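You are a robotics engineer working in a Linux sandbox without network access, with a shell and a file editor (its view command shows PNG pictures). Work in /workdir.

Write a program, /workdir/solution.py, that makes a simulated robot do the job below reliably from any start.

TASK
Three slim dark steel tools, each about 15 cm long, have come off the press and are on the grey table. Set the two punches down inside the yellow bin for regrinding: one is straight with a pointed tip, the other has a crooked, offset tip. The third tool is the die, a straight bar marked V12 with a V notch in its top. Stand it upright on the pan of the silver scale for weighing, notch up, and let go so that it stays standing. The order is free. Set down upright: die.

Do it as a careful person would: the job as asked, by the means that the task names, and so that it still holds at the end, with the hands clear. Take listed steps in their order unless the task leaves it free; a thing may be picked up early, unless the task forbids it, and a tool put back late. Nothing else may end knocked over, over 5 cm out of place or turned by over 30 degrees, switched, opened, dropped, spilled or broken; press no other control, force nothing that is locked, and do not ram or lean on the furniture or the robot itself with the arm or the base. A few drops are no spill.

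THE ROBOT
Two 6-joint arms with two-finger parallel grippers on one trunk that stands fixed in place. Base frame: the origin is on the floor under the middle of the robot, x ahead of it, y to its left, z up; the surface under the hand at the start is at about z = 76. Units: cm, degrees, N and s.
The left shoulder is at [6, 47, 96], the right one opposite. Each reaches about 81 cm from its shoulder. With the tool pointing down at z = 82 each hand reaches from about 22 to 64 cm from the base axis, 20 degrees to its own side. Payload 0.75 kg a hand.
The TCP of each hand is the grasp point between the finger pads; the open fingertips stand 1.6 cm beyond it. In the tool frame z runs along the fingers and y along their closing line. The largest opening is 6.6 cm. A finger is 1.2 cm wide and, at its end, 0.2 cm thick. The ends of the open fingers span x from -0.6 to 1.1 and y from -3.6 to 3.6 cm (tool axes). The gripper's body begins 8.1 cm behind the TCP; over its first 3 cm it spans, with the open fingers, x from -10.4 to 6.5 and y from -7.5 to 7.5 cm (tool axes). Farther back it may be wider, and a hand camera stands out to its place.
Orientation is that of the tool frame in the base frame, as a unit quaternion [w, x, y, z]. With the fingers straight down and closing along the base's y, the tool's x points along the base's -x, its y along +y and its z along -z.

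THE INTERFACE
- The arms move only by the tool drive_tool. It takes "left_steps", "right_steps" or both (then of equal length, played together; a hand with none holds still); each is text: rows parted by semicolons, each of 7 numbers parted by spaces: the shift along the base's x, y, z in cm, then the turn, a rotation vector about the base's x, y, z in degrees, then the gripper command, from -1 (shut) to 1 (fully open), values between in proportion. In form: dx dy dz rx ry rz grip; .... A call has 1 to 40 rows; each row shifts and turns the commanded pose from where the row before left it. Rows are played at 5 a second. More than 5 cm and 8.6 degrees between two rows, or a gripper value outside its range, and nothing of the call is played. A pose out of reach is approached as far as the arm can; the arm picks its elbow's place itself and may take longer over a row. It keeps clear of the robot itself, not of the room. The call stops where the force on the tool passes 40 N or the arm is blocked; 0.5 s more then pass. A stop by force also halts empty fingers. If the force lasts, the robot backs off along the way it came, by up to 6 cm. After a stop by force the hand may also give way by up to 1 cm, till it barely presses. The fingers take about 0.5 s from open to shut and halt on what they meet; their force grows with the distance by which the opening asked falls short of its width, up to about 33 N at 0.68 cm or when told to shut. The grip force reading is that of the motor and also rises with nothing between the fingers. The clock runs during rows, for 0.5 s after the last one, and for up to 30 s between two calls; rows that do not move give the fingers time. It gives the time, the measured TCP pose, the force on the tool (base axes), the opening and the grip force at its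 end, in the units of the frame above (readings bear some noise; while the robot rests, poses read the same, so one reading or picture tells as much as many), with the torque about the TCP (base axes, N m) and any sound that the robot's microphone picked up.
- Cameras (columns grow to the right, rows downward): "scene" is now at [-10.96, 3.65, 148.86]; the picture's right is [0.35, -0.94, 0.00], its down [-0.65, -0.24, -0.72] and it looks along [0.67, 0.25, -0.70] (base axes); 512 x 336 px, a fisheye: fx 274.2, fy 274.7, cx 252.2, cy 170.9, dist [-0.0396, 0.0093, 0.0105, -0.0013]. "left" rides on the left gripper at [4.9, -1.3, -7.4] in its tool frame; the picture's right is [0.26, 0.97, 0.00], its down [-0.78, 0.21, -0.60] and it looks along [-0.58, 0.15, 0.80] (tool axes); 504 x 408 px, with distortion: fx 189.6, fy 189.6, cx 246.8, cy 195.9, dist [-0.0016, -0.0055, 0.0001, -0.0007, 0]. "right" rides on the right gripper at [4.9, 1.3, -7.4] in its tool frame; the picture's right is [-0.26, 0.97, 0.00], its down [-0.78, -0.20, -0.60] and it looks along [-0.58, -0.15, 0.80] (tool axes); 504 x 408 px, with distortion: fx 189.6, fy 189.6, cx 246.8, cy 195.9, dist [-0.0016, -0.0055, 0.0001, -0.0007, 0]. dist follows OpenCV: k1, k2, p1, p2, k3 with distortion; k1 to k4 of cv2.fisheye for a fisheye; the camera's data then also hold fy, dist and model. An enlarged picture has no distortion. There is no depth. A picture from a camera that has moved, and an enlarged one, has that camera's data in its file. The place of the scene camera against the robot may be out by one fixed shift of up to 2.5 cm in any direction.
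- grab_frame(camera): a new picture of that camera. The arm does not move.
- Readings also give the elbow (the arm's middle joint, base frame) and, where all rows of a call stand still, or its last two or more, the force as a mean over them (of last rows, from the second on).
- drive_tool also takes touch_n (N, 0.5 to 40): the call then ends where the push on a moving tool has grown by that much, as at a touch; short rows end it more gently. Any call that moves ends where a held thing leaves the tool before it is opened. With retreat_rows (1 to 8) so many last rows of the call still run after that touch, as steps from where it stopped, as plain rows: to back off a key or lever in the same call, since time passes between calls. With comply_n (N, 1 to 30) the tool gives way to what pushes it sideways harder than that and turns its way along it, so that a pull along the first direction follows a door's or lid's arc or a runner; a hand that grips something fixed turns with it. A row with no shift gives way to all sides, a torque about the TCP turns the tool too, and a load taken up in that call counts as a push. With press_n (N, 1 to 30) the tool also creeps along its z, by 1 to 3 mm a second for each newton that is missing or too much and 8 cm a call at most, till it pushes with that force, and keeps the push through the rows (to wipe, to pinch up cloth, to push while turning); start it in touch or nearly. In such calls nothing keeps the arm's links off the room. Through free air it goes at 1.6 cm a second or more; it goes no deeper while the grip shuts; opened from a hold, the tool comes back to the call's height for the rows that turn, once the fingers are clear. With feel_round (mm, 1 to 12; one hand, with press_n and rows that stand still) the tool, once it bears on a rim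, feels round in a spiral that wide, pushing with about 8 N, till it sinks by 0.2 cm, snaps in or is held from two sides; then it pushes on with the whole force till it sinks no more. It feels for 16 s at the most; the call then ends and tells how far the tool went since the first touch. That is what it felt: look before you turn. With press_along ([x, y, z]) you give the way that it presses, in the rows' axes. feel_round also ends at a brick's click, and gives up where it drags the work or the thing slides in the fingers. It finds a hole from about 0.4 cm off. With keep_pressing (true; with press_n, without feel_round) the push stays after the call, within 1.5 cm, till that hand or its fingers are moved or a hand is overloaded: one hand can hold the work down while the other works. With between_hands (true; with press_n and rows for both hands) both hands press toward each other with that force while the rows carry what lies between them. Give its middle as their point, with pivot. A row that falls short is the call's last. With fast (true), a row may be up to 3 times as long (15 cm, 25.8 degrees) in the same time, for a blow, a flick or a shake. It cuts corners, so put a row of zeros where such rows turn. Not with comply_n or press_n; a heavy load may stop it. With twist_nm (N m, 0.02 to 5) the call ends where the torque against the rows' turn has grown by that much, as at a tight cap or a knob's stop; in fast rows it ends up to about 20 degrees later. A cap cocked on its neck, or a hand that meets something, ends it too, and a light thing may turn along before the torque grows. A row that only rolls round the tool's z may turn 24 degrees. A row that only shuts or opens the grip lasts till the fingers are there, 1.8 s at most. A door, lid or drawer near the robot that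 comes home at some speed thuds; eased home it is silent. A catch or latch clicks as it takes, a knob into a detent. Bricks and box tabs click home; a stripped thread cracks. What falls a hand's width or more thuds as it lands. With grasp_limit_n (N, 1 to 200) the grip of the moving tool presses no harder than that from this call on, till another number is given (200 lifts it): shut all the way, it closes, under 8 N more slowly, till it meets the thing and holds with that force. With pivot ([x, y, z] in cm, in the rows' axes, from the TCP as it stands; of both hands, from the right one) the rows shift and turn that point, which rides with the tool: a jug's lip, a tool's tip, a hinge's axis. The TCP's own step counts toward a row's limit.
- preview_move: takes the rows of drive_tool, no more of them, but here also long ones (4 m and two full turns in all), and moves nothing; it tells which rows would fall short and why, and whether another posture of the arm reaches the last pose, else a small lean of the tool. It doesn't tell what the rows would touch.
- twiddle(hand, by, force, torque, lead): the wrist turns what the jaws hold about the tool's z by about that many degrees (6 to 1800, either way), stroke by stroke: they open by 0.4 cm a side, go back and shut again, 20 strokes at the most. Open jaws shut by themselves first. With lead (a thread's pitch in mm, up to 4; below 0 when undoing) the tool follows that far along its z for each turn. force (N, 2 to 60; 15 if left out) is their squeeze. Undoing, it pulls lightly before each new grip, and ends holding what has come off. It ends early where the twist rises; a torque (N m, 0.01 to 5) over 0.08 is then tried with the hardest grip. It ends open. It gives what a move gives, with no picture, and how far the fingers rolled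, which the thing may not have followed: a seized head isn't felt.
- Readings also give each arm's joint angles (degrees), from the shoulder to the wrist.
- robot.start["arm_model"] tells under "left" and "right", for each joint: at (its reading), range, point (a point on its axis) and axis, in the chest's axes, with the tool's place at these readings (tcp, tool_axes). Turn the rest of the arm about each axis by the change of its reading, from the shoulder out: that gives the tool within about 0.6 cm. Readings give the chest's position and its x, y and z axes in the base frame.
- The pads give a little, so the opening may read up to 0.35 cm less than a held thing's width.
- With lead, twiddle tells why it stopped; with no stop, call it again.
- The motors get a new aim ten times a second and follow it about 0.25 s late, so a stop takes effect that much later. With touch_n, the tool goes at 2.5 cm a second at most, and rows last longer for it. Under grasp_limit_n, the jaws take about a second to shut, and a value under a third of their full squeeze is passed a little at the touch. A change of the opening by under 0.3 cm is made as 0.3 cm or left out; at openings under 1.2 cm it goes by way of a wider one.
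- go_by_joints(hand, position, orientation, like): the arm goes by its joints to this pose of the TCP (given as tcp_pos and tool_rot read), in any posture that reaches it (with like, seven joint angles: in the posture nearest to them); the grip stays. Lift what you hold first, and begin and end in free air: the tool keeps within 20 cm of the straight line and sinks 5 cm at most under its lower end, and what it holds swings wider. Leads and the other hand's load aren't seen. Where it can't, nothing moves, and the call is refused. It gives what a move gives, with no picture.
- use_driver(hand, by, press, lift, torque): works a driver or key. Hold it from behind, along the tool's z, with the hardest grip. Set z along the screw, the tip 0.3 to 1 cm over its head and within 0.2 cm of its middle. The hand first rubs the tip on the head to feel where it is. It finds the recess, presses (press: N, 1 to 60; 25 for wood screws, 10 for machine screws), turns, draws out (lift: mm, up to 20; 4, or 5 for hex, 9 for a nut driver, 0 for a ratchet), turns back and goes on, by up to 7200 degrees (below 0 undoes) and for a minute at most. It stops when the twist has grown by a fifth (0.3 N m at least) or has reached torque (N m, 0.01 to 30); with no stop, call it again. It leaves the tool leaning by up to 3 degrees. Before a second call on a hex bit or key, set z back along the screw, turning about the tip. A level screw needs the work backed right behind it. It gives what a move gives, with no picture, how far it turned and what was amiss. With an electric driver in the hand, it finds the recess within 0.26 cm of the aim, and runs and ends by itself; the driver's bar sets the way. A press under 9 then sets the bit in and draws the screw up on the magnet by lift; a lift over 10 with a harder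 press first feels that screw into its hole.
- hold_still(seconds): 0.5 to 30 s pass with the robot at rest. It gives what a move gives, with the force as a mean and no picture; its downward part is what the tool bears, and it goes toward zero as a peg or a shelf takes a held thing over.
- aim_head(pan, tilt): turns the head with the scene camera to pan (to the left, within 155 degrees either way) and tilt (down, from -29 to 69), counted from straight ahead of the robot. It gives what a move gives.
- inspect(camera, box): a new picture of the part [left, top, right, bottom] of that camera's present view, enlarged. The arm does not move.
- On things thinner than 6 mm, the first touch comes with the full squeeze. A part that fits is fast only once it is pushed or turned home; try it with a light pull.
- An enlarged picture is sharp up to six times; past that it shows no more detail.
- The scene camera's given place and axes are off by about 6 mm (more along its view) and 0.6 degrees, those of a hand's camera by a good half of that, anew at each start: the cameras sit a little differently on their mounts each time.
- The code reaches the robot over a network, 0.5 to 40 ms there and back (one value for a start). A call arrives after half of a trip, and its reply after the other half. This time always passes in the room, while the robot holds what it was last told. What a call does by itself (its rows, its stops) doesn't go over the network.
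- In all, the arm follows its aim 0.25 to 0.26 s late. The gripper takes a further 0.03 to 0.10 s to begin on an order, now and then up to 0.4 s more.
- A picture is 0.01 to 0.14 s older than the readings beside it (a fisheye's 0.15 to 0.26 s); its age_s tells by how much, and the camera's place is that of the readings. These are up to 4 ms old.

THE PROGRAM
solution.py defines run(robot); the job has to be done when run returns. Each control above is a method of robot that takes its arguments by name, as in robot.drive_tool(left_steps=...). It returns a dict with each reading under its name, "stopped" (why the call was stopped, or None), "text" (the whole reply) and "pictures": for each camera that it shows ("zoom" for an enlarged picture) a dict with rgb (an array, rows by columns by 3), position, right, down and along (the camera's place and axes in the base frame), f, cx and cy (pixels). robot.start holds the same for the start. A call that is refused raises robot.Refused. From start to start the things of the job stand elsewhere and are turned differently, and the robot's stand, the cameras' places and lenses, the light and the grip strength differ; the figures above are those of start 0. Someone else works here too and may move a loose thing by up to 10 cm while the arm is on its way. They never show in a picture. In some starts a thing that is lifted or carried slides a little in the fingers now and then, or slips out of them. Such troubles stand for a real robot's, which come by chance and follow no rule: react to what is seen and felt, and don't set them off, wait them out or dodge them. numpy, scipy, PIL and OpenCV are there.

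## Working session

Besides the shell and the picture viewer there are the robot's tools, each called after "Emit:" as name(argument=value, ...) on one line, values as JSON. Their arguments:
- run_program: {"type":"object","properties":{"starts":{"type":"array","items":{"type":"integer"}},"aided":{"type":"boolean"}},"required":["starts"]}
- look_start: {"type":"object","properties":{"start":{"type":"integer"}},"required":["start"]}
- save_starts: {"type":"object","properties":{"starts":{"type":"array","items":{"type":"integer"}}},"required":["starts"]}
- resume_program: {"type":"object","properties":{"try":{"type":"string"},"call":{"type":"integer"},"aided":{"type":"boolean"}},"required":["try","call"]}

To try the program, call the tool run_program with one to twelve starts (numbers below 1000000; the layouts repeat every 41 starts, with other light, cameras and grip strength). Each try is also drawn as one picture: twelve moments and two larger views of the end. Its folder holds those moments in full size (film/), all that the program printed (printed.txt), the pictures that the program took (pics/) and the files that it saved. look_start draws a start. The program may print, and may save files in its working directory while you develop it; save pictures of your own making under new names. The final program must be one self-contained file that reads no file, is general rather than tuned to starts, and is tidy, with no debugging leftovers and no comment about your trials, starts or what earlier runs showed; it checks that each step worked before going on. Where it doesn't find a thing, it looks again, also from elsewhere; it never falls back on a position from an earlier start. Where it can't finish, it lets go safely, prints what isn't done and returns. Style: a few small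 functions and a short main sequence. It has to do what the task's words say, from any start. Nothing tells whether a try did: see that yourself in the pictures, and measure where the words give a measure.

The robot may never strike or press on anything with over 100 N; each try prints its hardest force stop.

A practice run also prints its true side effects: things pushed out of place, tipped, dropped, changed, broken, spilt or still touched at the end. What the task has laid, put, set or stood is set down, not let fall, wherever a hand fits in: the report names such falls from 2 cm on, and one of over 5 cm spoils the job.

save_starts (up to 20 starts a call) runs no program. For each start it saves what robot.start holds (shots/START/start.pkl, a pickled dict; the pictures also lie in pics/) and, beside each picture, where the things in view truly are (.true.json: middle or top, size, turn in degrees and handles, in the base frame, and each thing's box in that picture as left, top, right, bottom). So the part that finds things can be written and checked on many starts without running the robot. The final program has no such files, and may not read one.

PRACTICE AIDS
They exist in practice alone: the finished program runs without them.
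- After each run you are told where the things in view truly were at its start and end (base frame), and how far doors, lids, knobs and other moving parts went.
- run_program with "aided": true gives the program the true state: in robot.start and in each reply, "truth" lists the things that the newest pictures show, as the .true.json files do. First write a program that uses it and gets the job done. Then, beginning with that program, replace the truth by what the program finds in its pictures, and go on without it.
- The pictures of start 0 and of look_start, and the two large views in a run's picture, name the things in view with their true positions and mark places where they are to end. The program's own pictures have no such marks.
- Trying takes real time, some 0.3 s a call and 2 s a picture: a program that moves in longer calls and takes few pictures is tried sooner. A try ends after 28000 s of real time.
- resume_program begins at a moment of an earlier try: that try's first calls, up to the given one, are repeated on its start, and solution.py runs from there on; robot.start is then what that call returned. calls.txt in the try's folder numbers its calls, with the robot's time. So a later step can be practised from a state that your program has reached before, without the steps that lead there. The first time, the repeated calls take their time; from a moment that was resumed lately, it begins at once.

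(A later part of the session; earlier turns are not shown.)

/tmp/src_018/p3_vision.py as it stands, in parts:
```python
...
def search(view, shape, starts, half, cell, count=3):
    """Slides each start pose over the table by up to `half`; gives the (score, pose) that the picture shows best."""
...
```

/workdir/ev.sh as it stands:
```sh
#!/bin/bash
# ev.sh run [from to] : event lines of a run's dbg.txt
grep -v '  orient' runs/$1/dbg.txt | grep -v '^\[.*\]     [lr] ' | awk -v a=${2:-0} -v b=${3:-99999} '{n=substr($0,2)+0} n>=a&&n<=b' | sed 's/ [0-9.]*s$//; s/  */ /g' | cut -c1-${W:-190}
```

Emit:
run_program(starts=[42,44,45,47,52,54,60,63,65,77], aided=true)

```text
start 42: the program ran to its end; ended at 393 s after 290 calls; force stops 0; side effects: none; picture: runs/019_start42/film.png
truly, at the start (base frame, cm): straight punch middle [36.0, 31.0, 76.7], turned -90.0 degrees; parts bin middle [43.4, 9.7, 82.2], turned 2.0 degrees; offset punch middle [31.5, -14.0, 76.7], turned -171.0 degrees; bending die middle [37.8, -25.3, 83.5], turned 141.0 degrees; parts scale pan top [64.8, -15.0, 77.8], turned -90.0 degrees; bend key middle [54.5, -35.0, 84.3], slid to -0.0 (shut 0.0, open 0.5); parts scale tare button middle [54.4, -20.5, 77.9], slid to -0.0 (shut 0.0, open 0.2); control switch middle [63.2, -35.0, 84.7], turned to 45.0 degrees (shut -45.0, open 45.0); parts scale middle [63.0, -15.0, 76.9], turned -90.0 degrees; microfibre cloth middle [35.7, -49.2, 76.3], its own corners [[24.8, -37.9, 76.3], [24.3, -59.4, 76.4], [45.9, -60.0, 76.3], [46.5, -38.6, 76.4]], 100% lying open
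truly, at the end (base frame, cm): straight punch middle [44.1, 9.9, 77.1], turned 128.0 degrees; parts bin middle [43.4, 9.7, 82.2], turned 2.0 degrees; offset punch middle [40.0, 8.2, 77.1], turned -155.0 degrees; bending die middle [66.1, -15.8, 85.3], turned 9.0 degrees; parts scale pan top [64.8, -15.0, 77.8], turned -90.0 degrees; bend key middle [54.5, -35.0, 84.3], slid to -0.0 (shut 0.0, open 0.5); belt run key middle [54.5, -42.0, 84.3], slid to -0.0 (shut 0.0, open 0.5); microfibre cloth middle [35.7, -49.2, 76.3], its own corners [[24.8, -37.9, 76.3], [24.3, -59.4, 76.4], [45.9, -60.0, 76.3], [46.5, -38.6, 76.4]], 100% lying open; belt stop key middle [54.5, -49.0, 84.3], slid to -0.0 (shut 0.0, open 0.5); control switch middle [63.2, -35.0, 84.7], turned to 45.0 degrees (shut -45.0, open 45.0); angle bracket middle [56.8, 42.0, 78.7], turned -87.0 degrees; gauge slider middle [70.7, 14.7, 92.0], slid to 0.0 (shut 0.0, open 9.8); angle dial middle [63.2, -43.5, 84.7], turned to -50.0 degrees (shut -50.0, open 50.0); sanding block middle [65.0, 30.5, 77.5], turned -2.0 degrees; parts scale middle [63.0, -15.0, 76.9], turned -90.0 degrees
truly, parts that move: bend key slides from 0 (shut) to 5 (open) mm: -0 at the start, -0 to -0 on the way, -0 at the end; parts scale tare button slides from 0 (shut) to 2 (open) mm: -0 at the start, -0 to -0 on the way, -0 at the end; control switch turns from -45 (shut) to 45 (open) degrees: 45 at the start, 45 to 45 on the way, 45 at the end; belt stop key slides from 0 (shut) to 5 (open) mm: -0 at the start, -0 to -0 on the way, -0 at the end; angle dial turns from -50 (shut) to 50 (open) degrees: -50 at the start, -50 to -50 on the way, -50 at the end; gauge slider slides from 0 (shut) to 98 (open) mm: 0 at the start, 0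 to 0 on the way, 0 at the end; belt run key slides from 0 (shut) to 5 (open) mm: -0 at the start, -0 to -0 on the way, -0 at the end; regrip switch turns from -45 (shut) to 45 (open) degrees: -45 at the start, -45 to -45 on the way, -45 at the end
the straight punch left the fingers
the straight punch left the fingers

start 44: the program ran to its end; ended at 303 s after 229 calls; force stops 0; side effects: none; picture: runs/019_start44/film.png
truly, at the start (base frame, cm): straight punch middle [36.0, 31.0, 76.7], turned -90.0 degrees; parts bin middle [35.3, 8.6, 82.2], turned -96.0 degrees; offset punch middle [31.5, -14.0, 76.7], turned -171.0 degrees; bending die middle [39.3, -24.3, 83.5], turned 11.0 degrees; parts scale pan top [64.8, -15.0, 77.8], turned -90.0 degrees; parts scale tare button middle [54.4, -20.5, 77.9], slid to -0.0 (shut 0.0, open 0.2); bend key middle [54.5, -35.0, 84.3], slid to -0.0 (shut 0.0, open 0.5)
truly, at the end (base frame, cm): straight punch middle [38.9, 8.2, 77.1], turned -105.0 degrees; parts bin middle [35.4, 8.6, 82.2], turned -96.0 degrees; offset punch middle [33.6, 10.7, 77.1], turned 62.0 degrees; bending die middle [68.1, -14.6, 85.3], turned -85.0 degrees; parts scale pan top [64.8, -15.0, 77.8], turned -90.0 degrees; bend key middle [54.5, -35.0, 84.3], slid to -0.0 (shut 0.0, open 0.5); belt run key middle [54.5, -42.0, 84.3], slid to -0.0 (shut 0.0, open 0.5); parts scale tare button middle [54.4, -20.5, 77.9], slid to -0.0 (shut 0.0, open 0.2); microfibre cloth middle [35.7, -49.2, 76.3], its own corners [[24.8, -37.9, 76.3], [24.3, -59.4, 76.4], [45.9, -60.0, 76.3], [46.4, -38.6, 76.4]], 100% lying open; belt stop key middle [54.5, -49.0, 84.3], slid to -0.0 (shut 0.0, open 0.5); control switch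 middle [63.2, -35.0, 84.7], turned to 45.0 degrees (shut -45.0, open 45.0); angle dial middle [63.2, -43.5, 84.7], turned to -50.0 degrees (shut -50.0, open 50.0); counter reset key middle [54.5, -56.0, 84.3], slid to -0.0 (shut 0.0, open 0.5); angle bracket middle [56.8, 42.0, 78.7], turned -87.0 degrees; gauge slider middle [70.7, 14.6, 92.0], slid to 0.0 (shut 0.0, open 9.8)
truly, parts that move: parts scale tare button slides from 0 (shut) to 2 (open) mm: -0 at the start, -0 to -0 on the way, -0 at the end; bend key slides from 0 (shut) to 5 (open) mm: -0 at the start, -0 to -0 on the way, -0 at the end; belt stop key slides from 0 (shut) to 5 (open) mm: -0 at the start, -0 to -0 on the way, -0 at the end; control switch turns from -45 (shut) to 45 (open) degrees: 45 at the start, 45 to 45 on the way, 45 at the end; angle dial turns from -50 (shut) to 50 (open) degrees: -50 at the start, -50 to -50 on the way, -50 at the end; gauge slider slides from 0 (shut) to 98 (open) mm: 0 at the start, 0 to 0 on the way, 0 at the end; counter reset key slides from 0 (shut) to 5 (open) mm: -0 at the start, -0 to -0 on the way, -0 at the end; belt run key slides from 0 (shut) to 5 (open) mm: -0 at the start, -0 to -0 on the way, -0 at the end
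the straight punch left the fingers
the offset punch left the fingers

start 45: the program ran to its end; ended at 309 s after 222 calls; force stops 0; side effects: none; picture: runs/019_start45/film.png
truly, at the start (base frame, cm): straight punch middle [36.0, 31.0, 76.7], turned -90.0 degrees; parts bin middle [34.2, 9.9, 82.2], turned 3.0 degrees; offset punch middle [31.5, -14.0, 76.7], turned -171.0 degrees; bending die middle [42.7, -15.5, 83.5], turned 123.0 degrees; parts scale pan top [64.8, -15.0, 77.8], turned -90.0 degrees; bend key middle [54.5, -35.0, 84.3], slid to -0.0 (shut 0.0, open 0.5)
truly, at the end (base frame, cm): straight punch middle [31.9, 9.9, 77.1], turned 148.0 degrees; parts bin middle [34.2, 9.9, 82.2], turned 3.0 degrees; offset punch middle [35.7, 7.8, 77.1], turned -160.0 degrees; bending die middle [66.2, -14.8, 85.3], turned 12.0 degrees; parts scale pan top [64.8, -15.0, 77.8], turned -90.0 degrees; bend key middle [54.5, -35.0, 84.3], slid to -0.0 (shut 0.0, open 0.5); belt run key middle [54.5, -42.0, 84.3], slid to -0.0 (shut 0.0, open 0.5); microfibre cloth middle [35.7, -49.2, 76.3], its own corners [[24.8, -37.9, 76.3], [24.3, -59.4, 76.4], [45.9, -60.0, 76.3], [46.4, -38.6, 76.4]], 100% lying open; belt stop key middle [54.5, -49.0, 84.3], slid to -0.0 (shut 0.0, open 0.5); control switch middle [63.2, -35.0, 84.7], turned to 45.0 degrees (shut -45.0, open 45.0); angle bracket middle [56.8, 42.0, 78.7], turned -87.0 degrees; gauge slider middle [70.7, 14.6, 92.0], slid to 0.0 (shut 0.0, open 9.8); angle dial middle [63.2, -43.5, 84.7], turned to -50.0 degrees (shut -50.0, open 50.0)
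truly, parts that move: bend key slides from 0 (shut) to 5 (open) mm: -0 at the start, -0 to -0 on the way, -0 at the end; belt stop key slides from 0 (shut) to 5 (open) mm: -0 at the start, -0 to -0 on the way, -0 at the end; control switch turns from -45 (shut) to 45 (open) degrees: 45 at the start, 45 to 45 on the way, 45 at the end; angle dial turns from -50 (shut) to 50 (open) degrees: -50 at the start, -50 to -50 on the way, -50 at the end; gauge slider slides from 0 (shut) to 98 (open) mm: 0 at the start, 0 to 0 on the way, 0 at the end; parts scale tare button slides from 0 (shut) to 2 (open) mm: -0 at the start, -0 to -0 on the way, -0 at the end; belt run key slides from 0 (shut) to 5 (open) mm: -0 at the start, -0 to -0 on the way, -0 at the end; regrip switch turns from -45 (shut) to 45 (open) degrees: -45 at the start, -45 to -45 on the way, -45 at the end
the straight punch has been moved
the straight punch has been moved

start 47: the program ran to its end; ended at 354 s after 260 calls; force stops 0; side effects: none; picture: runs/019_start47/film.png
truly, at the start (base frame, cm): straight punch middle [36.0, 26.0, 76.7], turned -90.0 degrees; parts bin middle [33.7, 1.3, 82.2], turned 104.0 degrees; offset punch middle [31.5, -19.0, 76.7], turned -171.0 degrees; bending die middle [44.4, -23.7, 83.5], turned -20.0 degrees; parts scale pan top [64.8, -20.0, 77.8], turned -90.0 degrees; bend key middle [54.5, -40.0, 84.3], slid to -0.0 (shut 0.0, open 0.5); parts scale tare button middle [54.4, -25.5, 77.9], slid to -0.0 (shut 0.0, open 0.2); belt run key middle [54.5, -47.0, 84.3], slid to -0.0 (shut 0.0, open 0.5); control switch middle [63.2, -40.0, 84.7], turned to 45.0 degrees (shut -45.0, open 45.0); parts scale middle [63.0, -20.0, 76.9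], turned -90.0 degrees; microfibre cloth middle [35.7, -54.2, 76.3], its own corners [[24.8, -42.9, 76.3], [24.3, -64.4, 76.4], [45.9, -65.0, 76.3], [46.5, -43.6, 76.4]], 100% lying open; angle dial middle [63.2, -48.5, 84.7], turned to -50.0 degrees (shut -50.0, open 50.0)
truly, at the end (base frame, cm): straight punch middle [31.7, 1.9, 77.1], turned 7.0 degrees; parts bin middle [33.7, 1.3, 82.2], turned 104.0 degrees; offset punch middle [33.8, -1.0, 78.4], turned -50.0 degrees; bending die middle [65.4, -18.2, 85.3], turned -74.0 degrees; parts scale pan top [64.8, -20.0, 77.8], turned -90.0 degrees; bend key middle [54.5, -40.0, 84.3], slid to -0.0 (shut 0.0, open 0.5); parts scale tare button middle [54.4, -25.5, 77.9], slid to -0.0 (shut 0.0, open 0.2); belt run key middle [54.5, -47.0, 84.3], slid to -0.0 (shut 0.0, open 0.5); microfibre cloth middle [35.7, -54.2, 76.3], its own corners [[24.8, -42.9, 76.3], [24.3, -64.4, 76.4], [45.9, -65.0, 76.3], [46.5, -43.6, 76.4]], 100% lying open; angle bracket middle [56.8, 37.0, 78.7], turned -87.0 degrees; belt stop key middle [54.5, -54.0, 84.3], slid to -0.0 (shut 0.0, open 0.5); parts scale middle [63.0, -20.0, 76.9], turned -90.0 degrees; sanding block middle [65.0, 25.5, 77.5], turned -2.0 degrees; gauge slider middle [70.7, 9.7, 92.0], slid to 0.0 (shut 0.0, open 9.8)
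truly, parts that move: bend key slides from 0 (shut) to 5 (open) mm: -0 at the start, -0 to -0 on the way, -0 at the end; parts scale tare button slides from 0 (shut) to 2 (open) mm: -0 at the start, -0 to -0 on the way, -0 at the end; belt run key slides from 0 (shut) to 5 (open) mm: -0 at the start, -0 to -0 on the way, -0 at the end; control switch turns from -45 (shut) to 45 (open) degrees: 45 at the start, 45 to 45 on the way, 45 at the end; angle dial turns from -50 (shut) to 50 (open) degrees: -50 at the start, -50 to -50 on the way, -50 at the end; belt stop key slides from 0 (shut) to 5 (open) mm: -0 at the start, -0 to -0 on the way, -0 at the end; regrip switch turns from -45 (shut) to 45 (open) degrees: -45 at the start, -45 to -45 on the way, -45 at the end; back gauge switch turns from -45 (shut) to 45 (open) degrees: -45 at the start, -45 to -45 on the way, -45 at the end
the straight punch is not where it was
the offset punch is not down in the bin

start 52: the program ran to its end; ended at 395 s after 288 calls; force stops 0; side effects: none; picture: runs/019_start52/film.png
truly, at the start (base frame, cm): straight punch middle [36.0, 26.0, 76.7], turned -90.0 degrees; parts bin middle [36.0, 5.9, 82.2], turned 101.0 degrees; offset punch middle [31.5, -19.0, 76.7], turned -171.0 degrees; bending die middle [44.3, -20.0, 83.5], turned -164.0 degrees; parts scale pan top [64.8, -20.0, 77.8], turned -90.0 degrees
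truly, at the end (base frame, cm): straight punch middle [36.0, 5.6, 77.1], turned 97.0 degrees; parts bin middle [36.0, 5.8, 82.2], turned 101.0 degrees; offset punch middle [37.4, 3.4, 78.3], turned -68.0 degrees; bending die middle [67.0, -20.1, 85.3], turned -91.0 degrees; parts scale pan top [64.8, -20.0, 77.8], turned -90.0 degrees; bend key middle [54.5, -40.0, 84.3], slid to -0.0 (shut 0.0, open 0.5); belt run key middle [54.5, -47.0, 84.3], slid to -0.0 (shut 0.0, open 0.5); angle bracket middle [56.8, 37.0, 78.7], turned -87.0 degrees; microfibre cloth middle [35.7, -54.2, 76.3], its own corners [[24.8, -42.9, 76.3], [24.3, -64.4, 76.4], [45.9, -65.0, 76.3], [46.4, -43.6, 76.4]], 100% lying open; control switch middle [63.2, -40.0, 84.7], turned to 45.0 degrees (shut -45.0, open 45.0); belt stop key middle [54.5, -54.0, 84.3], slid to -0.0 (shut 0.0, open 0.5); parts scale middle [63.0, -20.0, 76.9], turned -90.0 degrees; sanding block middle [65.0, 25.5, 77.5], turned -2.0 degrees; gauge slider middle [70.7, 9.6, 92.0], slid to 0.0 (shut 0.0, open 9.8)
truly, parts that move: belt run key slides from 0 (shut) to 5 (open) mm: -0 at the start, -0 to -0 on the way, -0 at the end; control switch turns from -45 (shut) to 45 (open) degrees: 45 at the start, 45 to 45 on the way, 45 at the end; parts scale tare button slides from 0 (shut) to 2 (open) mm: -0 at the start, -0 to -0 on the way, -0 at the end; belt stop key slides from 0 (shut) to 5 (open) mm: -0 at the start, -0 to -0 on the way, -0 at the end; bend key slides from 0 (shut) to 5 (open) mm: -0 at the start, -0 to -0 on the way, -0 at the end; angle dial turns from -50 (shut) to 50 (open) degrees: -50 at the start, -50 to -50 on the way, -50 at the end; regrip switch turns from -45 (shut) to 45 (open) degrees: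 -45 at the start, -45 to -45 on the way, -45 at the end; back gauge switch turns from -45 (shut) to 45 (open) degrees: -45 at the start, -45 to -45 on the way, -45 at the end
the die left the fingers
the offset punch left the fingers

start 54: the program ran to its end; ended at 292 s after 213 calls; force stops 1, the hardest at 40 N; side effects: none; picture: runs/019_start54/film.png
truly, at the start (base frame, cm): straight punch middle [36.0, 31.0, 76.7], turned -90.0 degrees; parts bin middle [41.8, 7.8, 82.2], turned -8.0 degrees; offset punch middle [31.5, -14.0, 76.7], turned -171.0 degrees; bending die middle [46.1, -19.7, 83.5], turned 0.0 degrees; parts scale pan top [64.8, -15.0, 77.8], turned -90.0 degrees; bend key middle [54.5, -35.0, 84.3], slid to -0.0 (shut 0.0, open 0.5)
truly, at the end (base frame, cm): straight punch middle [43.1, 9.8, 77.1], turned 100.0 degrees; parts bin middle [41.8, 7.8, 82.2], turned -8.0 degrees; offset punch middle [45.7, 4.6, 77.1], turned -5.0 degrees; bending die middle [65.2, -13.5, 85.3], turned -50.0 degrees; parts scale pan top [64.8, -15.0, 77.8], turned -90.0 degrees; bend key middle [54.5, -35.0, 84.3], slid to -0.0 (shut 0.0, open 0.5); belt run key middle [54.5, -42.0, 84.3], slid to -0.0 (shut 0.0, open 0.5); microfibre cloth middle [35.7, -49.2, 76.3], its own corners [[24.8, -37.9, 76.3], [24.3, -59.4, 76.4], [45.9, -60.0, 76.3], [46.5, -38.6, 76.4]], 100% lying open; belt stop key middle [54.5, -49.0, 84.3], slid to -0.0 (shut 0.0, open 0.5); control switch middle [63.2, -35.0, 84.7], turned to 45.0 degrees (shut -45.0, open 45.0); angle bracket middle [56.8, 42.0, 78.7], turned -87.0 degrees; gauge slider middle [70.7, 14.7, 92.0], slid to 0.0 (shut 0.0, open 9.8); angle dial middle [63.2, -43.5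, 84.7], turned to -50.0 degrees (shut -50.0, open 50.0); sanding block middle [65.0, 30.5, 77.5], turned -2.0 degrees
truly, parts that move: bend key slides from 0 (shut) to 5 (open) mm: -0 at the start, -0 to -0 on the way, -0 at the end; control switch turns from -45 (shut) to 45 (open) degrees: 45 at the start, 45 to 45 on the way, 45 at the end; angle dial turns from -50 (shut) to 50 (open) degrees: -50 at the start, -50 to -50 on the way, -50 at the end; gauge slider slides from 0 (shut) to 98 (open) mm: 0 at the start, 0 to 0 on the way, 0 at the end; belt run key slides from 0 (shut) to 5 (open) mm: -0 at the start, -0 to -0 on the way, -0 at the end; parts scale tare button slides from 0 (shut) to 2 (open) mm: -0 at the start, -0 to -0 on the way, -0 at the end; belt stop key slides from 0 (shut) to 5 (open) mm: -0 at the start, -0 to -0 on the way, -0 at the end; counter reset key slides from 0 (shut) to 5 (open) mm: -0 at the start, -0 to -0 on the way, -0 at the end

start 60: the program ran to its end; ended at 300 s after 235 calls; force stops 0; side effects: none; picture: runs/019_start60/film.png
truly, at the start (base frame, cm): straight punch middle [36.0, 31.0, 76.7], turned -90.0 degrees; parts bin middle [30.9, 3.0, 82.2], turned -93.0 degrees; offset punch middle [31.5, -14.0, 76.7], turned -171.0 degrees; bending die middle [42.3, -10.0, 83.5], turned 33.0 degrees; parts scale pan top [64.8, -15.0, 77.8], turned -90.0 degrees; parts scale tare button middle [54.4, -20.5, 77.9], slid to -0.0 (shut 0.0, open 0.2); bend key middle [54.5, -35.0, 84.3], slid to -0.0 (shut 0.0, open 0.5); belt run key middle [54.5, -42.0, 84.3], slid to -0.0 (shut 0.0, open 0.5); control switch middle [63.2, -35.0, 84.7], turned to 45.0 degrees (shut -45.0, open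 45.0); parts scale middle [63.0, -15.0, 76.9], turned -90.0 degrees
truly, at the end (base frame, cm): straight punch middle [29.7, 3.8, 77.1], turned 103.0 degrees; parts bin middle [30.9, 3.0, 82.2], turned -93.0 degrees; offset punch middle [29.1, 1.7, 78.1], turned -107.0 degrees; bending die middle [64.8, -14.0, 85.3], turned -51.0 degrees; parts scale pan top [64.8, -15.0, 77.8], turned -90.0 degrees; bend key middle [54.5, -35.0, 84.3], slid to -0.0 (shut 0.0, open 0.5); belt run key middle [54.5, -42.0, 84.3], slid to -0.0 (shut 0.0, open 0.5); microfibre cloth middle [35.7, -49.2, 76.3], its own corners [[24.8, -37.9, 76.3], [24.3, -59.4, 76.4], [45.9, -60.0, 76.3], [46.4, -38.6, 76.4]], 100% lying open; belt stop key middle [54.5, -49.0, 84.3], slid to -0.0 (shut 0.0, open 0.5); control switch middle [63.2, -35.0, 84.7], turned to 45.0 degrees (shut -45.0, open 45.0); angle bracket middle [56.8, 42.0, 78.7], turned -87.0 degrees; gauge slider middle [70.7, 14.6, 92.0], slid to 0.0 (shut 0.0, open 9.8); angle dial middle [63.2, -43.5, 84.7], turned to -50.0 degrees (shut -50.0, open 50.0)
truly, parts that move: parts scale tare button slides from 0 (shut) to 2 (open) mm: -0 at the start, -0 to -0 on the way, -0 at the end; bend key slides from 0 (shut) to 5 (open) mm: -0 at the start, -0 to -0 on the way, -0 at the end; belt run key slides from 0 (shut) to 5 (open) mm: -0 at the start, -0 to -0 on the way, -0 at the end; control switch turns from -45 (shut) to 45 (open) degrees: 45 at the start, 45 to 45 on the way, 45 at the end; belt stop key slides from 0 (shut) to 5 (open) mm: -0 at the start, -0 to -0 on the way, -0 at the end; angle dial turns from -50 (shut) to 50 (open) degrees: -50 at the start, -50 to -50 on the way, -50 at the end; gauge slider slides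 from 0 (shut) to 98 (open) mm: 0 at the start, 0 to 0 on the way, 0 at the end; regrip switch turns from -45 (shut) to 45 (open) degrees: -45 at the start, -45 to -45 on the way, -45 at the end
the offset punch is not down in the bin

start 63: the program ran to its end; ended at 284 s after 212 calls; force stops 1, the hardest at 40 N; side effects: none; picture: runs/019_start63/film.png
truly, at the start (base frame, cm): straight punch middle [36.0, 36.0, 76.7], turned -90.0 degrees; parts bin middle [31.4, 9.3, 82.2], turned 81.0 degrees; offset punch middle [31.5, -9.0, 76.7], turned -171.0 degrees; bending die middle [29.6, -21.7, 83.5], turned 146.0 degrees; parts scale pan top [64.8, -10.0, 77.8], turned -90.0 degrees; parts scale tare button middle [54.4, -15.5, 77.9], slid to -0.0 (shut 0.0, open 0.2); bend key middle [54.5, -30.0, 84.3], slid to -0.0 (shut 0.0, open 0.5); gauge slider middle [70.7, 19.6, 92.0], slid to 0.0 (shut 0.0, open 9.8); height gauge middle [65.8, 16.7, 85.8], turned -90.0 degrees
truly, at the end (base frame, cm): straight punch middle [31.4, 9.1, 77.1], turned -103.0 degrees; parts bin middle [31.4, 9.3, 82.2], turned 81.0 degrees; offset punch middle [28.9, 11.4, 78.5], turned 78.0 degrees; bending die middle [63.7, -10.9, 85.3], turned -161.0 degrees; parts scale pan top [64.8, -10.0, 77.8], turned -90.0 degrees; belt run key middle [54.5, -37.0, 84.3], slid to -0.0 (shut 0.0, open 0.5); microfibre cloth middle [35.7, -44.2, 76.3], its own corners [[24.8, -32.9, 76.3], [24.3, -54.4, 76.4], [45.9, -55.0, 76.3], [46.4, -33.6, 76.4]], 100% lying open; belt stop key middle [54.5, -44.0, 84.3], slid to -0.0 (shut 0.0, open 0.5); parts scale tare button middle [54.4, -15.5, 77.9], slid to -0.0 (shut 0.0, open 0.2); control switch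 middle [63.2, -30.0, 84.7], turned to 45.0 degrees (shut -45.0, open 45.0); angle dial middle [63.2, -38.5, 84.7], turned to -50.0 degrees (shut -50.0, open 50.0); counter reset key middle [54.5, -51.0, 84.3], slid to -0.0 (shut 0.0, open 0.5); gauge slider middle [70.7, 19.6, 92.0], slid to 0.0 (shut 0.0, open 9.8)
truly, parts that move: parts scale tare button slides from 0 (shut) to 2 (open) mm: -0 at the start, -0 to -0 on the way, -0 at the end; bend key slides from 0 (shut) to 5 (open) mm: -0 at the start, -0 to -0 on the way, -0 at the end; gauge slider slides from 0 (shut) to 98 (open) mm: 0 at the start, 0 to 0 on the way, 0 at the end; belt stop key slides from 0 (shut) to 5 (open) mm: -0 at the start, -0 to -0 on the way, -0 at the end; control switch turns from -45 (shut) to 45 (open) degrees: 45 at the start, 45 to 45 on the way, 45 at the end; angle dial turns from -50 (shut) to 50 (open) degrees: -50 at the start, -50 to -50 on the way, -50 at the end; regrip switch turns from -45 (shut) to 45 (open) degrees: -45 at the start, -45 to -45 on the way, -45 at the end; counter reset key slides from 0 (shut) to 5 (open) mm: -0 at the start, -0 to -0 on the way, -0 at the end
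the offset punch has been moved

start 65: the program ran to its end; ended at 323 s after 252 calls; force stops 0; side effects: none; picture: runs/019_start65/film.png
truly, at the start (base frame, cm): straight punch middle [36.0, 31.0, 76.7], turned -90.0 degrees; parts bin middle [38.0, 4.7, 82.2], turned -79.0 degrees; offset punch middle [31.5, -14.0, 76.7], turned -171.0 degrees; bending die middle [28.2, -28.6, 83.5], turned 79.0 degrees; parts scale pan top [64.8, -15.0, 77.8], turned -90.0 degrees; parts scale tare button middle [54.4, -20.5, 77.9], slid to -0.0 (shut 0.0, open 0.2); bend key middle [54.5, -35.0, 84.3], slid to -0.0 (shut 0.0, open 0.5)
truly, at the end (base frame, cm): straight punch middle [37.4, 4.2, 77.1], turned 121.0 degrees; parts bin middle [38.0, 4.7, 82.2], turned -79.0 degrees; offset punch middle [37.3, 1.7, 78.5], turned -61.0 degrees; bending die middle [66.7, -13.5, 85.3], turned 132.0 degrees; parts scale pan top [64.8, -15.0, 77.8], turned -90.0 degrees; bend key middle [54.5, -35.0, 84.3], slid to -0.0 (shut 0.0, open 0.5); belt run key middle [54.5, -42.0, 84.3], slid to -0.0 (shut 0.0, open 0.5); parts scale tare button middle [54.4, -20.5, 77.9], slid to -0.0 (shut 0.0, open 0.2); microfibre cloth middle [35.7, -49.2, 76.3], its own corners [[24.8, -37.9, 76.3], [24.3, -59.4, 76.4], [45.9, -60.0, 76.3], [46.5, -38.6, 76.4]], 100% lying open; belt stop key middle [54.5, -49.0, 84.3], slid to -0.0 (shut 0.0, open 0.5); control switch middle [63.2, -35.0, 84.7], turned to 45.0 degrees (shut -45.0, open 45.0); angle bracket middle [56.8, 42.0, 78.7], turned -87.0 degrees; angle dial middle [63.2, -43.5, 84.7], turned to -50.0 degrees (shut -50.0, open 50.0); gauge slider middle [70.7, 14.7, 92.0], slid to 0.0 (shut 0.0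, open 9.8); counter reset key middle [54.5, -56.0, 84.3], slid to -0.0 (shut 0.0, open 0.5)
truly, parts that move: parts scale tare button slides from 0 (shut) to 2 (open) mm: -0 at the start, -0 to -0 on the way, -0 at the end; bend key slides from 0 (shut) to 5 (open) mm: -0 at the start, -0 to -0 on the way, -0 at the end; control switch turns from -45 (shut) to 45 (open) degrees: 45 at the start, 45 to 45 on the way, 45 at the end; angle dial turns from -50 (shut) to 50 (open) degrees: -50 at the start, -50 to -50 on the way, -50 at the end; gauge slider slides from 0 (shut) to 98 (open) mm: 0 at the start, 0 to 0 on the way, 0 at the end; belt stop key slides from 0 (shut) to 5 (open) mm: -0 at the start, -0 to -0 on the way, -0 at the end; counter reset key slides from 0 (shut) to 5 (open) mm: -0 at the start, -0 to -0 on the way, -0 at the end; belt run key slides from 0 (shut) to 5 (open) mm: -0 at the start, -0 to -0 on the way, -0 at the end
the straight punch has been moved
the offset punch is not down in the bin
the offset punch is not down in the bin

start 77: the program ran to its end; ended at 282 s after 210 calls; force stops 0; side effects: none; picture: runs/019_start77/film.png
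truly, at the start (base frame, cm): straight punch middle [41.0, 31.0, 76.7], turned -90.0 degrees; parts bin middle [37.8, 13.9, 82.2], turned -91.0 degrees; offset punch middle [36.5, -14.0, 76.7], turned -171.0 degrees; bending die middle [39.8, -28.2, 83.5], turned -91.0 degrees; parts scale pan top [69.8, -15.0, 77.8], turned -90.0 degrees; parts scale tare button middle [59.4, -20.5, 77.9], slid to -0.0 (shut 0.0, open 0.2); bend key middle [59.5, -35.0, 84.3], slid to -0.0 (shut 0.0, open 0.5); belt run key middle [59.5, -42.0, 84.3], slid to -0.0 (shut 0.0, open 0.5)
truly, at the end (base frame, cm): straight punch middle [36.3, 12.5, 77.1], turned 56.0 degrees; parts bin middle [37.8, 13.9, 82.2], turned -91.0 degrees; offset punch middle [36.7, 11.4, 78.6], turned -121.0 degrees; bending die middle [67.8, -15.9, 85.3], turned -59.0 degrees; parts scale pan top [69.8, -15.0, 77.8], turned -90.0 degrees; microfibre cloth middle [40.7, -49.2, 76.3], its own corners [[29.8, -37.9, 76.3], [29.3, -59.4, 76.4], [50.9, -60.0, 76.3], [51.4, -38.6, 76.4]], 100% lying open; belt run key middle [59.5, -42.0, 84.3], slid to -0.0 (shut 0.0, open 0.5); parts scale tare button middle [59.4, -20.5, 77.9], slid to -0.0 (shut 0.0, open 0.2); belt stop key middle [59.5, -49.0, 84.3], slid to -0.0 (shut 0.0, open 0.5)
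truly, parts that move: parts scale tare button slides from 0 (shut) to 2 (open) mm: -0 at the start, -0 to -0 on the way, -0 at the end; bend key slides from 0 (shut) to 5 (open) mm: -0 at the start, -0 to -0 on the way, -0 at the end; belt run key slides from 0 (shut) to 5 (open) mm: -0 at the start, -0 to -0 on the way, -0 at the end; control switch turns from -45 (shut) to 45 (open) degrees: 45 at the start, 45 to 45 on the way, 45 at the end; belt stop key slides from 0 (shut) to 5 (open) mm: -0 at the start, -0 to -0 on the way, -0 at the end; angle dial turns from -50 (shut) to 50 (open) degrees: -50 at the start, -50 to -50 on the way, -50 at the end; counter reset key slides from 0 (shut) to 5 (open) mm: -0 at the start, -0 to -0 on the way, -0 at the end; regrip switch turns from -45 (shut) to 45 (open) degrees: -45 at the start, -45 to -45 on the way, -45 at the end
the straight punch has been moved
```

```bash
cd /workdir; for r in runs/019*; do echo ${r#runs/019_} $(grep -E 'look_at (True|False)|TROUBLE|>> pick' $r/dbg.txt | sed -E 's/.*look_at (T|F)[a-z]* ([0-9.]*).*/\1\2/; s/.*TROUBLE.*(moved|not where|left the|not down|get down).*/!\1/; s/.*>> pick *(l|r)[a-z]* (.).*/| \1\2/'); done | cut -c1-260; for s in 47 60 65; do echo == $s; W=175 ./ev.sh 019_start$s | grep -B6 -m1 'not down'; done
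```

```text
start42 | rd T0.75 T0.73 | ls T0.66 T0.66 T0.75 !left the | ls T0.65 T0.64 T0.72 !left the | ls T0.67 T0.71 T0.70 | ro T0.73 T0.69 T0.71
start44 | rd T0.74 T0.84 | ls T0.66 T0.69 T0.75 !left the | lo T0.67 T0.74 T0.72 !left the | lo T0.70 T0.75 T0.72
start45 | rd T0.87 T0.78 | ls T0.65 T0.63 !moved | ls T0.75 !moved | ls T0.74 T0.75 T0.65 | ro T0.54 T0.73 T0.73
start47 | rd T0.75 T0.78 | ls T0.67 F0.13 !not where | ls T0.71 T0.69 T0.69 | ro T0.65 T0.71 T0.74 !not down
start52 | rd T0.77 T0.84 !left the !left the | rd T0.81 T0.79 | ls T0.69 T0.74 T0.73 | ro T0.55 T0.77 T0.72 !left the | ro T0.58 T0.68 T0.71
start54 | rd T0.81 T0.79 | ls T0.56 T0.61 T0.74 | ro T0.63 T0.71 T0.67
start60 | rd T0.83 T0.83 | ls T0.73 T0.78 T0.77 | ro T0.59 T0.65 T0.65 !not down
start63 | rd T0.85 T0.84 | ls T0.59 T0.69 T0.73 | ro T0.68 T0.79 !moved | ro T0.55 T0.68 T0.62
start65 | rd T0.80 T0.80 | ls T0.58 T0.70 T0.61 !moved | ls T0.64 T0.71 T0.74 | ro T0.54 T0.71 T0.68 !not down !not down
start77 | rd T0.82 T0.82 | ls T0.67 T0.72 !moved | ls T0.61 T0.71 T0.70 | lo T0.70 T0.80 T0.74
== 47
[189 255.2] look_at True 0.71 [0.71] offset punch at [ 32.3 -19.3 76.7] az -93 lean 90.0 low 76.00 | TRUE [31.5, -19.0, 76.7] yaw -171.0 tilt 90 low 76.0 [ 0. 0.2 -0.2 -1.8 3.
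[195 262.3] look_at True 0.74 [0.74, 0.76] offset punch at [ 32.3 -20. 76.7] az -90 lean 90.0 low 76.00 | TRUE [31.5, -19.0, 76.7] yaw -171.0 tilt 90 low 76.0 [ 0.2 0. -0.1 -0
[197 267.3] >> lay_in_bin right
[203 278.0] look_at_load 0.43 0.45 [0.52, 0.04] offset punch at [35.2 1.2 99.4] az -168 lean 77.7 low 96.96 | TRUE [36.0, 0.5, 99.3] yaw 29.0 tilt 75 low 96.5 [ 0.1 -0.4 -0.4 
[209 283.4] look_at_load 0.41 0.38 [0.47, 0.22] offset punch at [33.4 2.6 83. ] az -168 lean 66.7 low 79.28 | TRUE [34.1, 1.7, 82.7] yaw 18.0 tilt 61 low 78.4 [-0.1 -0.1 -0.4 
[214 287.8] look_at_load 0.44 0.44 [0.48, 0.21] offset punch at [34.3 3.5 81.3] az -160 lean 71.0 low 78.12 | TRUE [34.8, 2.5, 80.3] yaw 22.0 tilt 65 low 76.4 [-0.1 -0. -0.4 -
[214 287.8] !! TROUBLE the offset punch is not down in the bin
== 60
[160 205.4] look_at True 0.65 [0.65, 0.77] offset punch at [ 31. -13.9 76.7] az -89 lean 90.0 low 76.00 | TRUE [31.5, -14.0, 76.7] yaw -171.0 tilt 90 low 76.0 [ 0.1 -0. 0.7 -1
[166 211.1] look_at True 0.65 [0.65, 0.74] offset punch at [ 30.8 -13.8 76.7] az -89 lean 90.0 low 76.00 | TRUE [31.5, -14.0, 76.7] yaw -171.0 tilt 90 low 76.0 [ 0. -0.2 0.5 -
[168 215.7] >> lay_in_bin right
[176 231.8] look_at_load 0.59 0.59 [0.59, 0.07] offset punch at [28. 4.7 96.8] az 156 lean 52.9 low 91.62 | TRUE [27.9, 4.4, 97.0] yaw -39.0 tilt 52 low 91.5 [-0.2 0.1 0.1 -0.
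[183 239.7] look_at_load 0.53 0.53 [0.53, 0.0] offset punch at [31.9 2.6 84.4] az 171 lean 55.2 low 79.43 | TRUE [31.8, 2.4, 84.4] yaw -5.0 tilt 55 low 79.4 [ 0. 0.1 0.1 -0.8 
[189 245.5] look_at_load 0.51 0.54 [0.51, 0.0] offset punch at [30.8 3.3 80.6] az 170 lean 80.3 low 78.58 | TRUE [30.7, 3.4, 80.5] yaw -16.0 tilt 71 low 77.3 [-0. 0. 0. -0.5 0
[189 245.5] !! TROUBLE the offset punch is not down in the bin
== 65
[165 213.3] look_at True 0.71 [0.71, 0.77] offset punch at [ 31.5 -14.5 76.7] az -89 lean 90.0 low 76.00 | TRUE [31.5, -14.0, 76.7] yaw -171.0 tilt 90 low 76.0 [ 0.2 0.1 0.1 0
[171 219.6] look_at True 0.68 [0.68, 0.73] offset punch at [ 31.3 -14.6 76.7] az -90 lean 90.0 low 76.00 | TRUE [31.5, -14.0, 76.7] yaw -171.0 tilt 90 low 76.0 [ 0. 0. 0.2 0.7
[173 224.3] >> lay_in_bin right
[178 233.1] look_at_load 0.56 0.52 [0.45, 0.31] offset punch at [37.1 6.3 99.5] az -150 lean 75.0 low 96.84 | TRUE [37.9, 5.9, 98.7] yaw 30.0 tilt 71 low 95.6 [ 0.1 -0.2 -0.3 
[185 238.3] look_at_load 0.57 0.46 [0.43, 0.42] offset punch at [35.8 6.8 83.3] az -150 lean 58.3 low 78.74 | TRUE [36.5, 5.9, 82.9] yaw 25.0 tilt 57 low 78.2 [-0. -0.1 0. -0.
[190 242.1] look_at_load 0.41 0.41 [0.41, 0.0] offset punch at [36.8 6.6 82.2] az -161 lean 70.7 low 79.04 | TRUE [37.2, 6.0, 80.9] yaw 24.0 tilt 64 low 76.8 [-0. -0. 0.1 -0.9
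[190 242.1] !! TROUBLE the offset punch is not down in the bin
```

```bash
cd /workdir; python3 - <<'E'
import cv2,numpy as np
f=['019_start47/o203','019_start47/o214','019_start65/o190','019_start60/o189']
ims=[cv2.imread('runs/%s_look_at_load.jpg'%x)[:,:1024] for x in f]
M=np.vstack([np.hstack([ims[0],ims[1]]),np.hstack([ims[2],ims[3]])])
cv2.imwrite('v/a.png',cv2.resize(M,None,fx=.9,fy=.9,interpolation=cv2.INTER_AREA))
E
for s in 47 60 65; do echo == $s; W=175 ./ev.sh 019_start$s | grep -A9 -m1 'not down' | grep -E 'look_at_load|TROUBLE|let_go'; done
```

```text
== 47
[214 287.8] !! TROUBLE the offset punch is not down in the bin
[220 300.3] look_at_load 0.56 0.45 [0.5, 0.49] offset punch at [34.1 1.4 96.2] az 8 lean 48.1 low 90.56 | TRUE [34.4, 0.3, 96.6] yaw -167.0 tilt 47 low 90.9 [ 0.3 0.1 -1. -4.1
[228 308.6] look_at_load 0.67 0.50 [0.46, 0.63] offset punch at [30.2 0.3 84.4] az 31 lean 61.3 low 80.14 | TRUE [30.8, -0.8, 84.5] yaw -151.0 tilt 61 low 80.1 [-0. 0.1 -0.7 -
[233 313.4] look_at_load 0.63 0.54 [0.44, 0.6] offset punch at [31.1 1.1 80.9] az 32 lean 62.2 low 76.67 | TRUE [31.7, 0.1, 80.6] yaw -149.0 tilt 62 low 76.4 [-0.1 0. -0.2 -4.
[233 313.4] >> let_go right 
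== 60
[189 245.5] !! TROUBLE the offset punch is not down in the bin
[196 252.0] look_at_load 0.64 0.53 [0.57, 0.47] offset punch at [28.6 3.3 95.4] az 153 lean 63.0 low 91.35 | TRUE [28.5, 3.1, 95.9] yaw -51.0 tilt 62 low 91.3 [-0.1 -0.1 -0. 0
[203 257.7] look_at_load 0.63 0.65 [0.63, 0.0] offset punch at [30.2 3.4 83.1] az 163 lean 74.6 low 80.39 | TRUE [30.1, 3.2, 83.2] yaw -18.0 tilt 71 low 80.0 [0. 0. 0.1 0.4 0.
[209 262.4] look_at_load 0.60 0.57 [0.61, 0.25] offset punch at [29.3 3.2 79.6] az 153 lean 70.9 low 76.45 | TRUE [29.1, 2.7, 80.3] yaw -29.0 tilt 74 low 77.6 [-0.1 0.1 -0.1 0
[209 262.4] >> let_go right 
== 65
[190 242.1] !! TROUBLE the offset punch is not down in the bin
[197 255.0] look_at_load 0.72 0.70 [0.57, 0.63] offset punch at [36.5 4.9 95.1] az 117 lean 17.8 low 87.64 ax [17.4 2.1] | TRUE [36.6, 4.9, 95.6] yaw -152.0 tilt 18 low 88.0 [
[203 261.1] look_at_load 0.68 0.68 [0.56, 0.58] offset punch at [31.7 1.6 87.1] az 121 lean 24.7 low 79.94 ax [20.5 12.5] | TRUE [31.9, 1.7, 87.3] yaw -149.0 tilt 24 low 80.1 
[208 268.7] look_at_load 0.58 0.54 [0.64, 0.19] offset punch at [35.1 2.6 81.4] az 25 lean 71.1 low 78.25 | TRUE [35.1, 2.9, 80.9] yaw -157.0 tilt 67 low 77.3 [ 0.1 0. -0.1 -0
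[208 268.7] !! TROUBLE the offset punch is not down in the bin
[214 275.3] look_at_load 0.61 0.62 [0.64, 0.28] offset punch at [37.9 6.5 97.9] az -3 lean 51.1 low 92.40 | TRUE [38.5, 6.9, 97.8] yaw -149.0 tilt 50 low 91.9 [-0.1 -0.1 -0.1 
[220 281.4] look_at_load 0.68 0.67 [0.65, 0.28] offset punch at [35.5 3.9 84.1] az -3 lean 53.3 low 79.03 | TRUE [35.9, 4.1, 84.3] yaw -176.0 tilt 54 low 79.2 [-0. 0. -0. -2.1
[225 285.1] look_at_load 0.58 0.63 [0.58, 0.26] offset punch at [35. 3.3 82.4] az -1 lean 50.1 low 76.99 | TRUE [35.8, 3.7, 82.2] yaw -177.0 tilt 53 low 77.0 [-0.1 0.2 -0.4 -2
```

View /workdir/v/a.png

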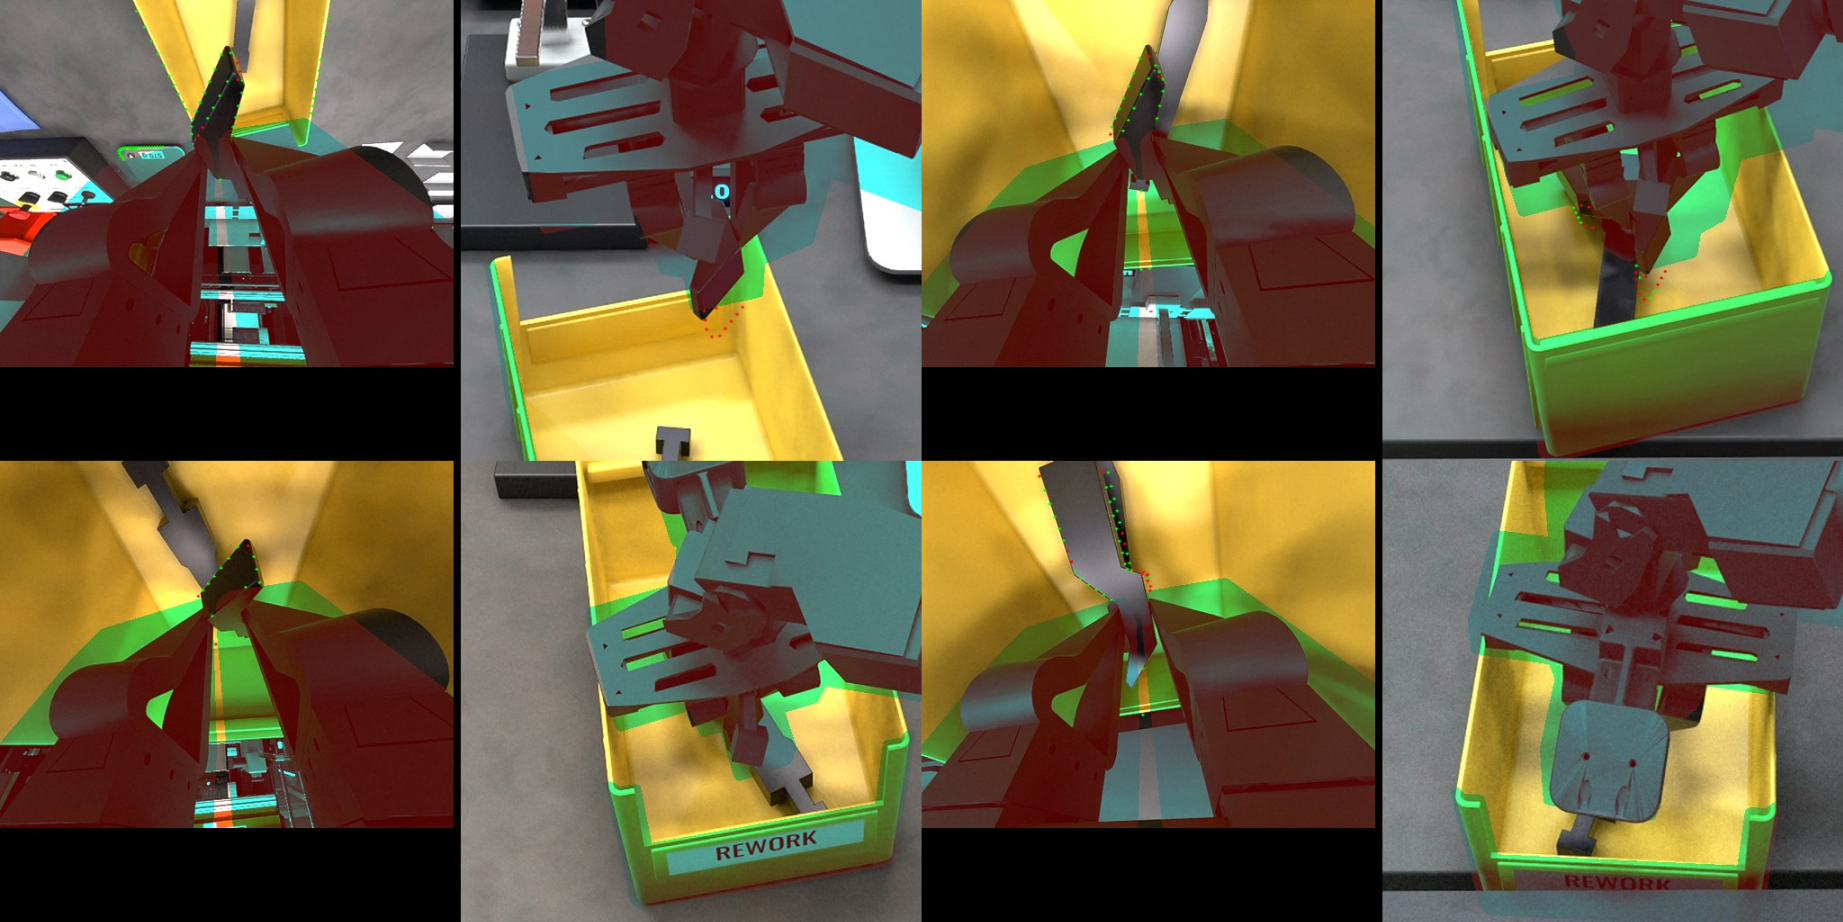

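```bash
cd /workdir; python3 - <<'E'
import glob,re
rows=[]
for r in sorted(glob.glob('runs/01[6-9]*')):
    L=[l for l in open(r+'/dbg.txt') if re.search('look_at_load|let_go|not down',l)]
    for a,b in zip(L,L[1:]):
        m=re.search(r'look_at_load ([\d.]+) .*\] (\w+) punch at \[.* ([\d.]+) *\] az .* low ([\d.]+) .*TRUE \[.*, ([\d.]+)\] yaw .* tilt (\d+) low ([\d.]+)',a)
        if m and ('let_go' in b or 'not down' in b): rows.append((float(m[5]),r[5:],m[2],m[1],'est low',m[4],'true low',m[7],'tilt',m[6],'RETRY' if 'not down' in b else b.split()[-1]))
print(len(rows))
for x in sorted(rows,reverse=True)[:22]: print(*x)
import numpy as np
print(np.percentile([float(x[7]) for x in rows],[50,80,90,95,100]),np.percentile([x[0] for x in rows],[0,50,80,90,95,100]))
E
```

```text
86
83.9 018_start71 offset 0.60 est low 76.19 true low 76.2 tilt 21 right
83.8 017_start36 offset 0.67 est low 76.27 true low 76.0 tilt 171 right
83.3 018_start58 offset 0.58 est low 76.24 true low 76.3 tilt 33 right
82.9 016_start29 offset 0.72 est low 76.34 true low 76.3 tilt 44 right
82.7 017_start33 offset 0.51 est low 76.60 true low 76.4 tilt 39 right
82.4 019_start42 offset 0.57 est low 76.51 true low 76.3 tilt 137 right
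82.3 016_start18 offset 0.63 est low 77.01 true low 76.3 tilt 44 right
82.2 019_start65 offset 0.58 est low 76.99 true low 77.0 tilt 53 right
82.2 018_start64 offset 0.63 est low 77.87 true low 77.8 tilt 62 right
82.0 018_start41 offset 0.60 est low 76.15 true low 76.3 tilt 49 right
81.9 017_start22 offset 0.37 est low 77.86 true low 76.2 tilt 53 right
81.8 019_start54 offset 0.62 est low 76.14 true low 76.4 tilt 50 right
81.6 016_start4 offset 0.62 est low 77.58 true low 77.9 tilt 66 right
81.6 016_start21 offset 0.44 est low 76.68 true low 76.9 tilt 58 right
81.5 019_start63 offset 0.69 est low 76.13 true low 76.3 tilt 55 right
81.5 018_start50 offset 0.45 est low 76.98 true low 76.5 tilt 57 right
81.5 017_start35 straight 0.59 est low 77.07 true low 76.4 tilt 124 left
81.2 019_start45 offset 0.71 est low 76.83 true low 77.2 tilt 64 right
81.0 018_start67 offset 0.59 est low 76.70 true low 76.8 tilt 63 right
80.9 019_start65 offset 0.58 est low 78.25 true low 77.3 tilt 67 RETRY
80.9 019_start65 offset 0.41 est low 79.04 true low 76.8 tilt 64 RETRY
80.8 019_start52 offset 0.70 est low 76.36 true low 76.3 tilt 120 right
[76.4 76.5 77.  77.3 77.9] [79.1   80.15  81.2   82.1   82.625 83.9  ]
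```

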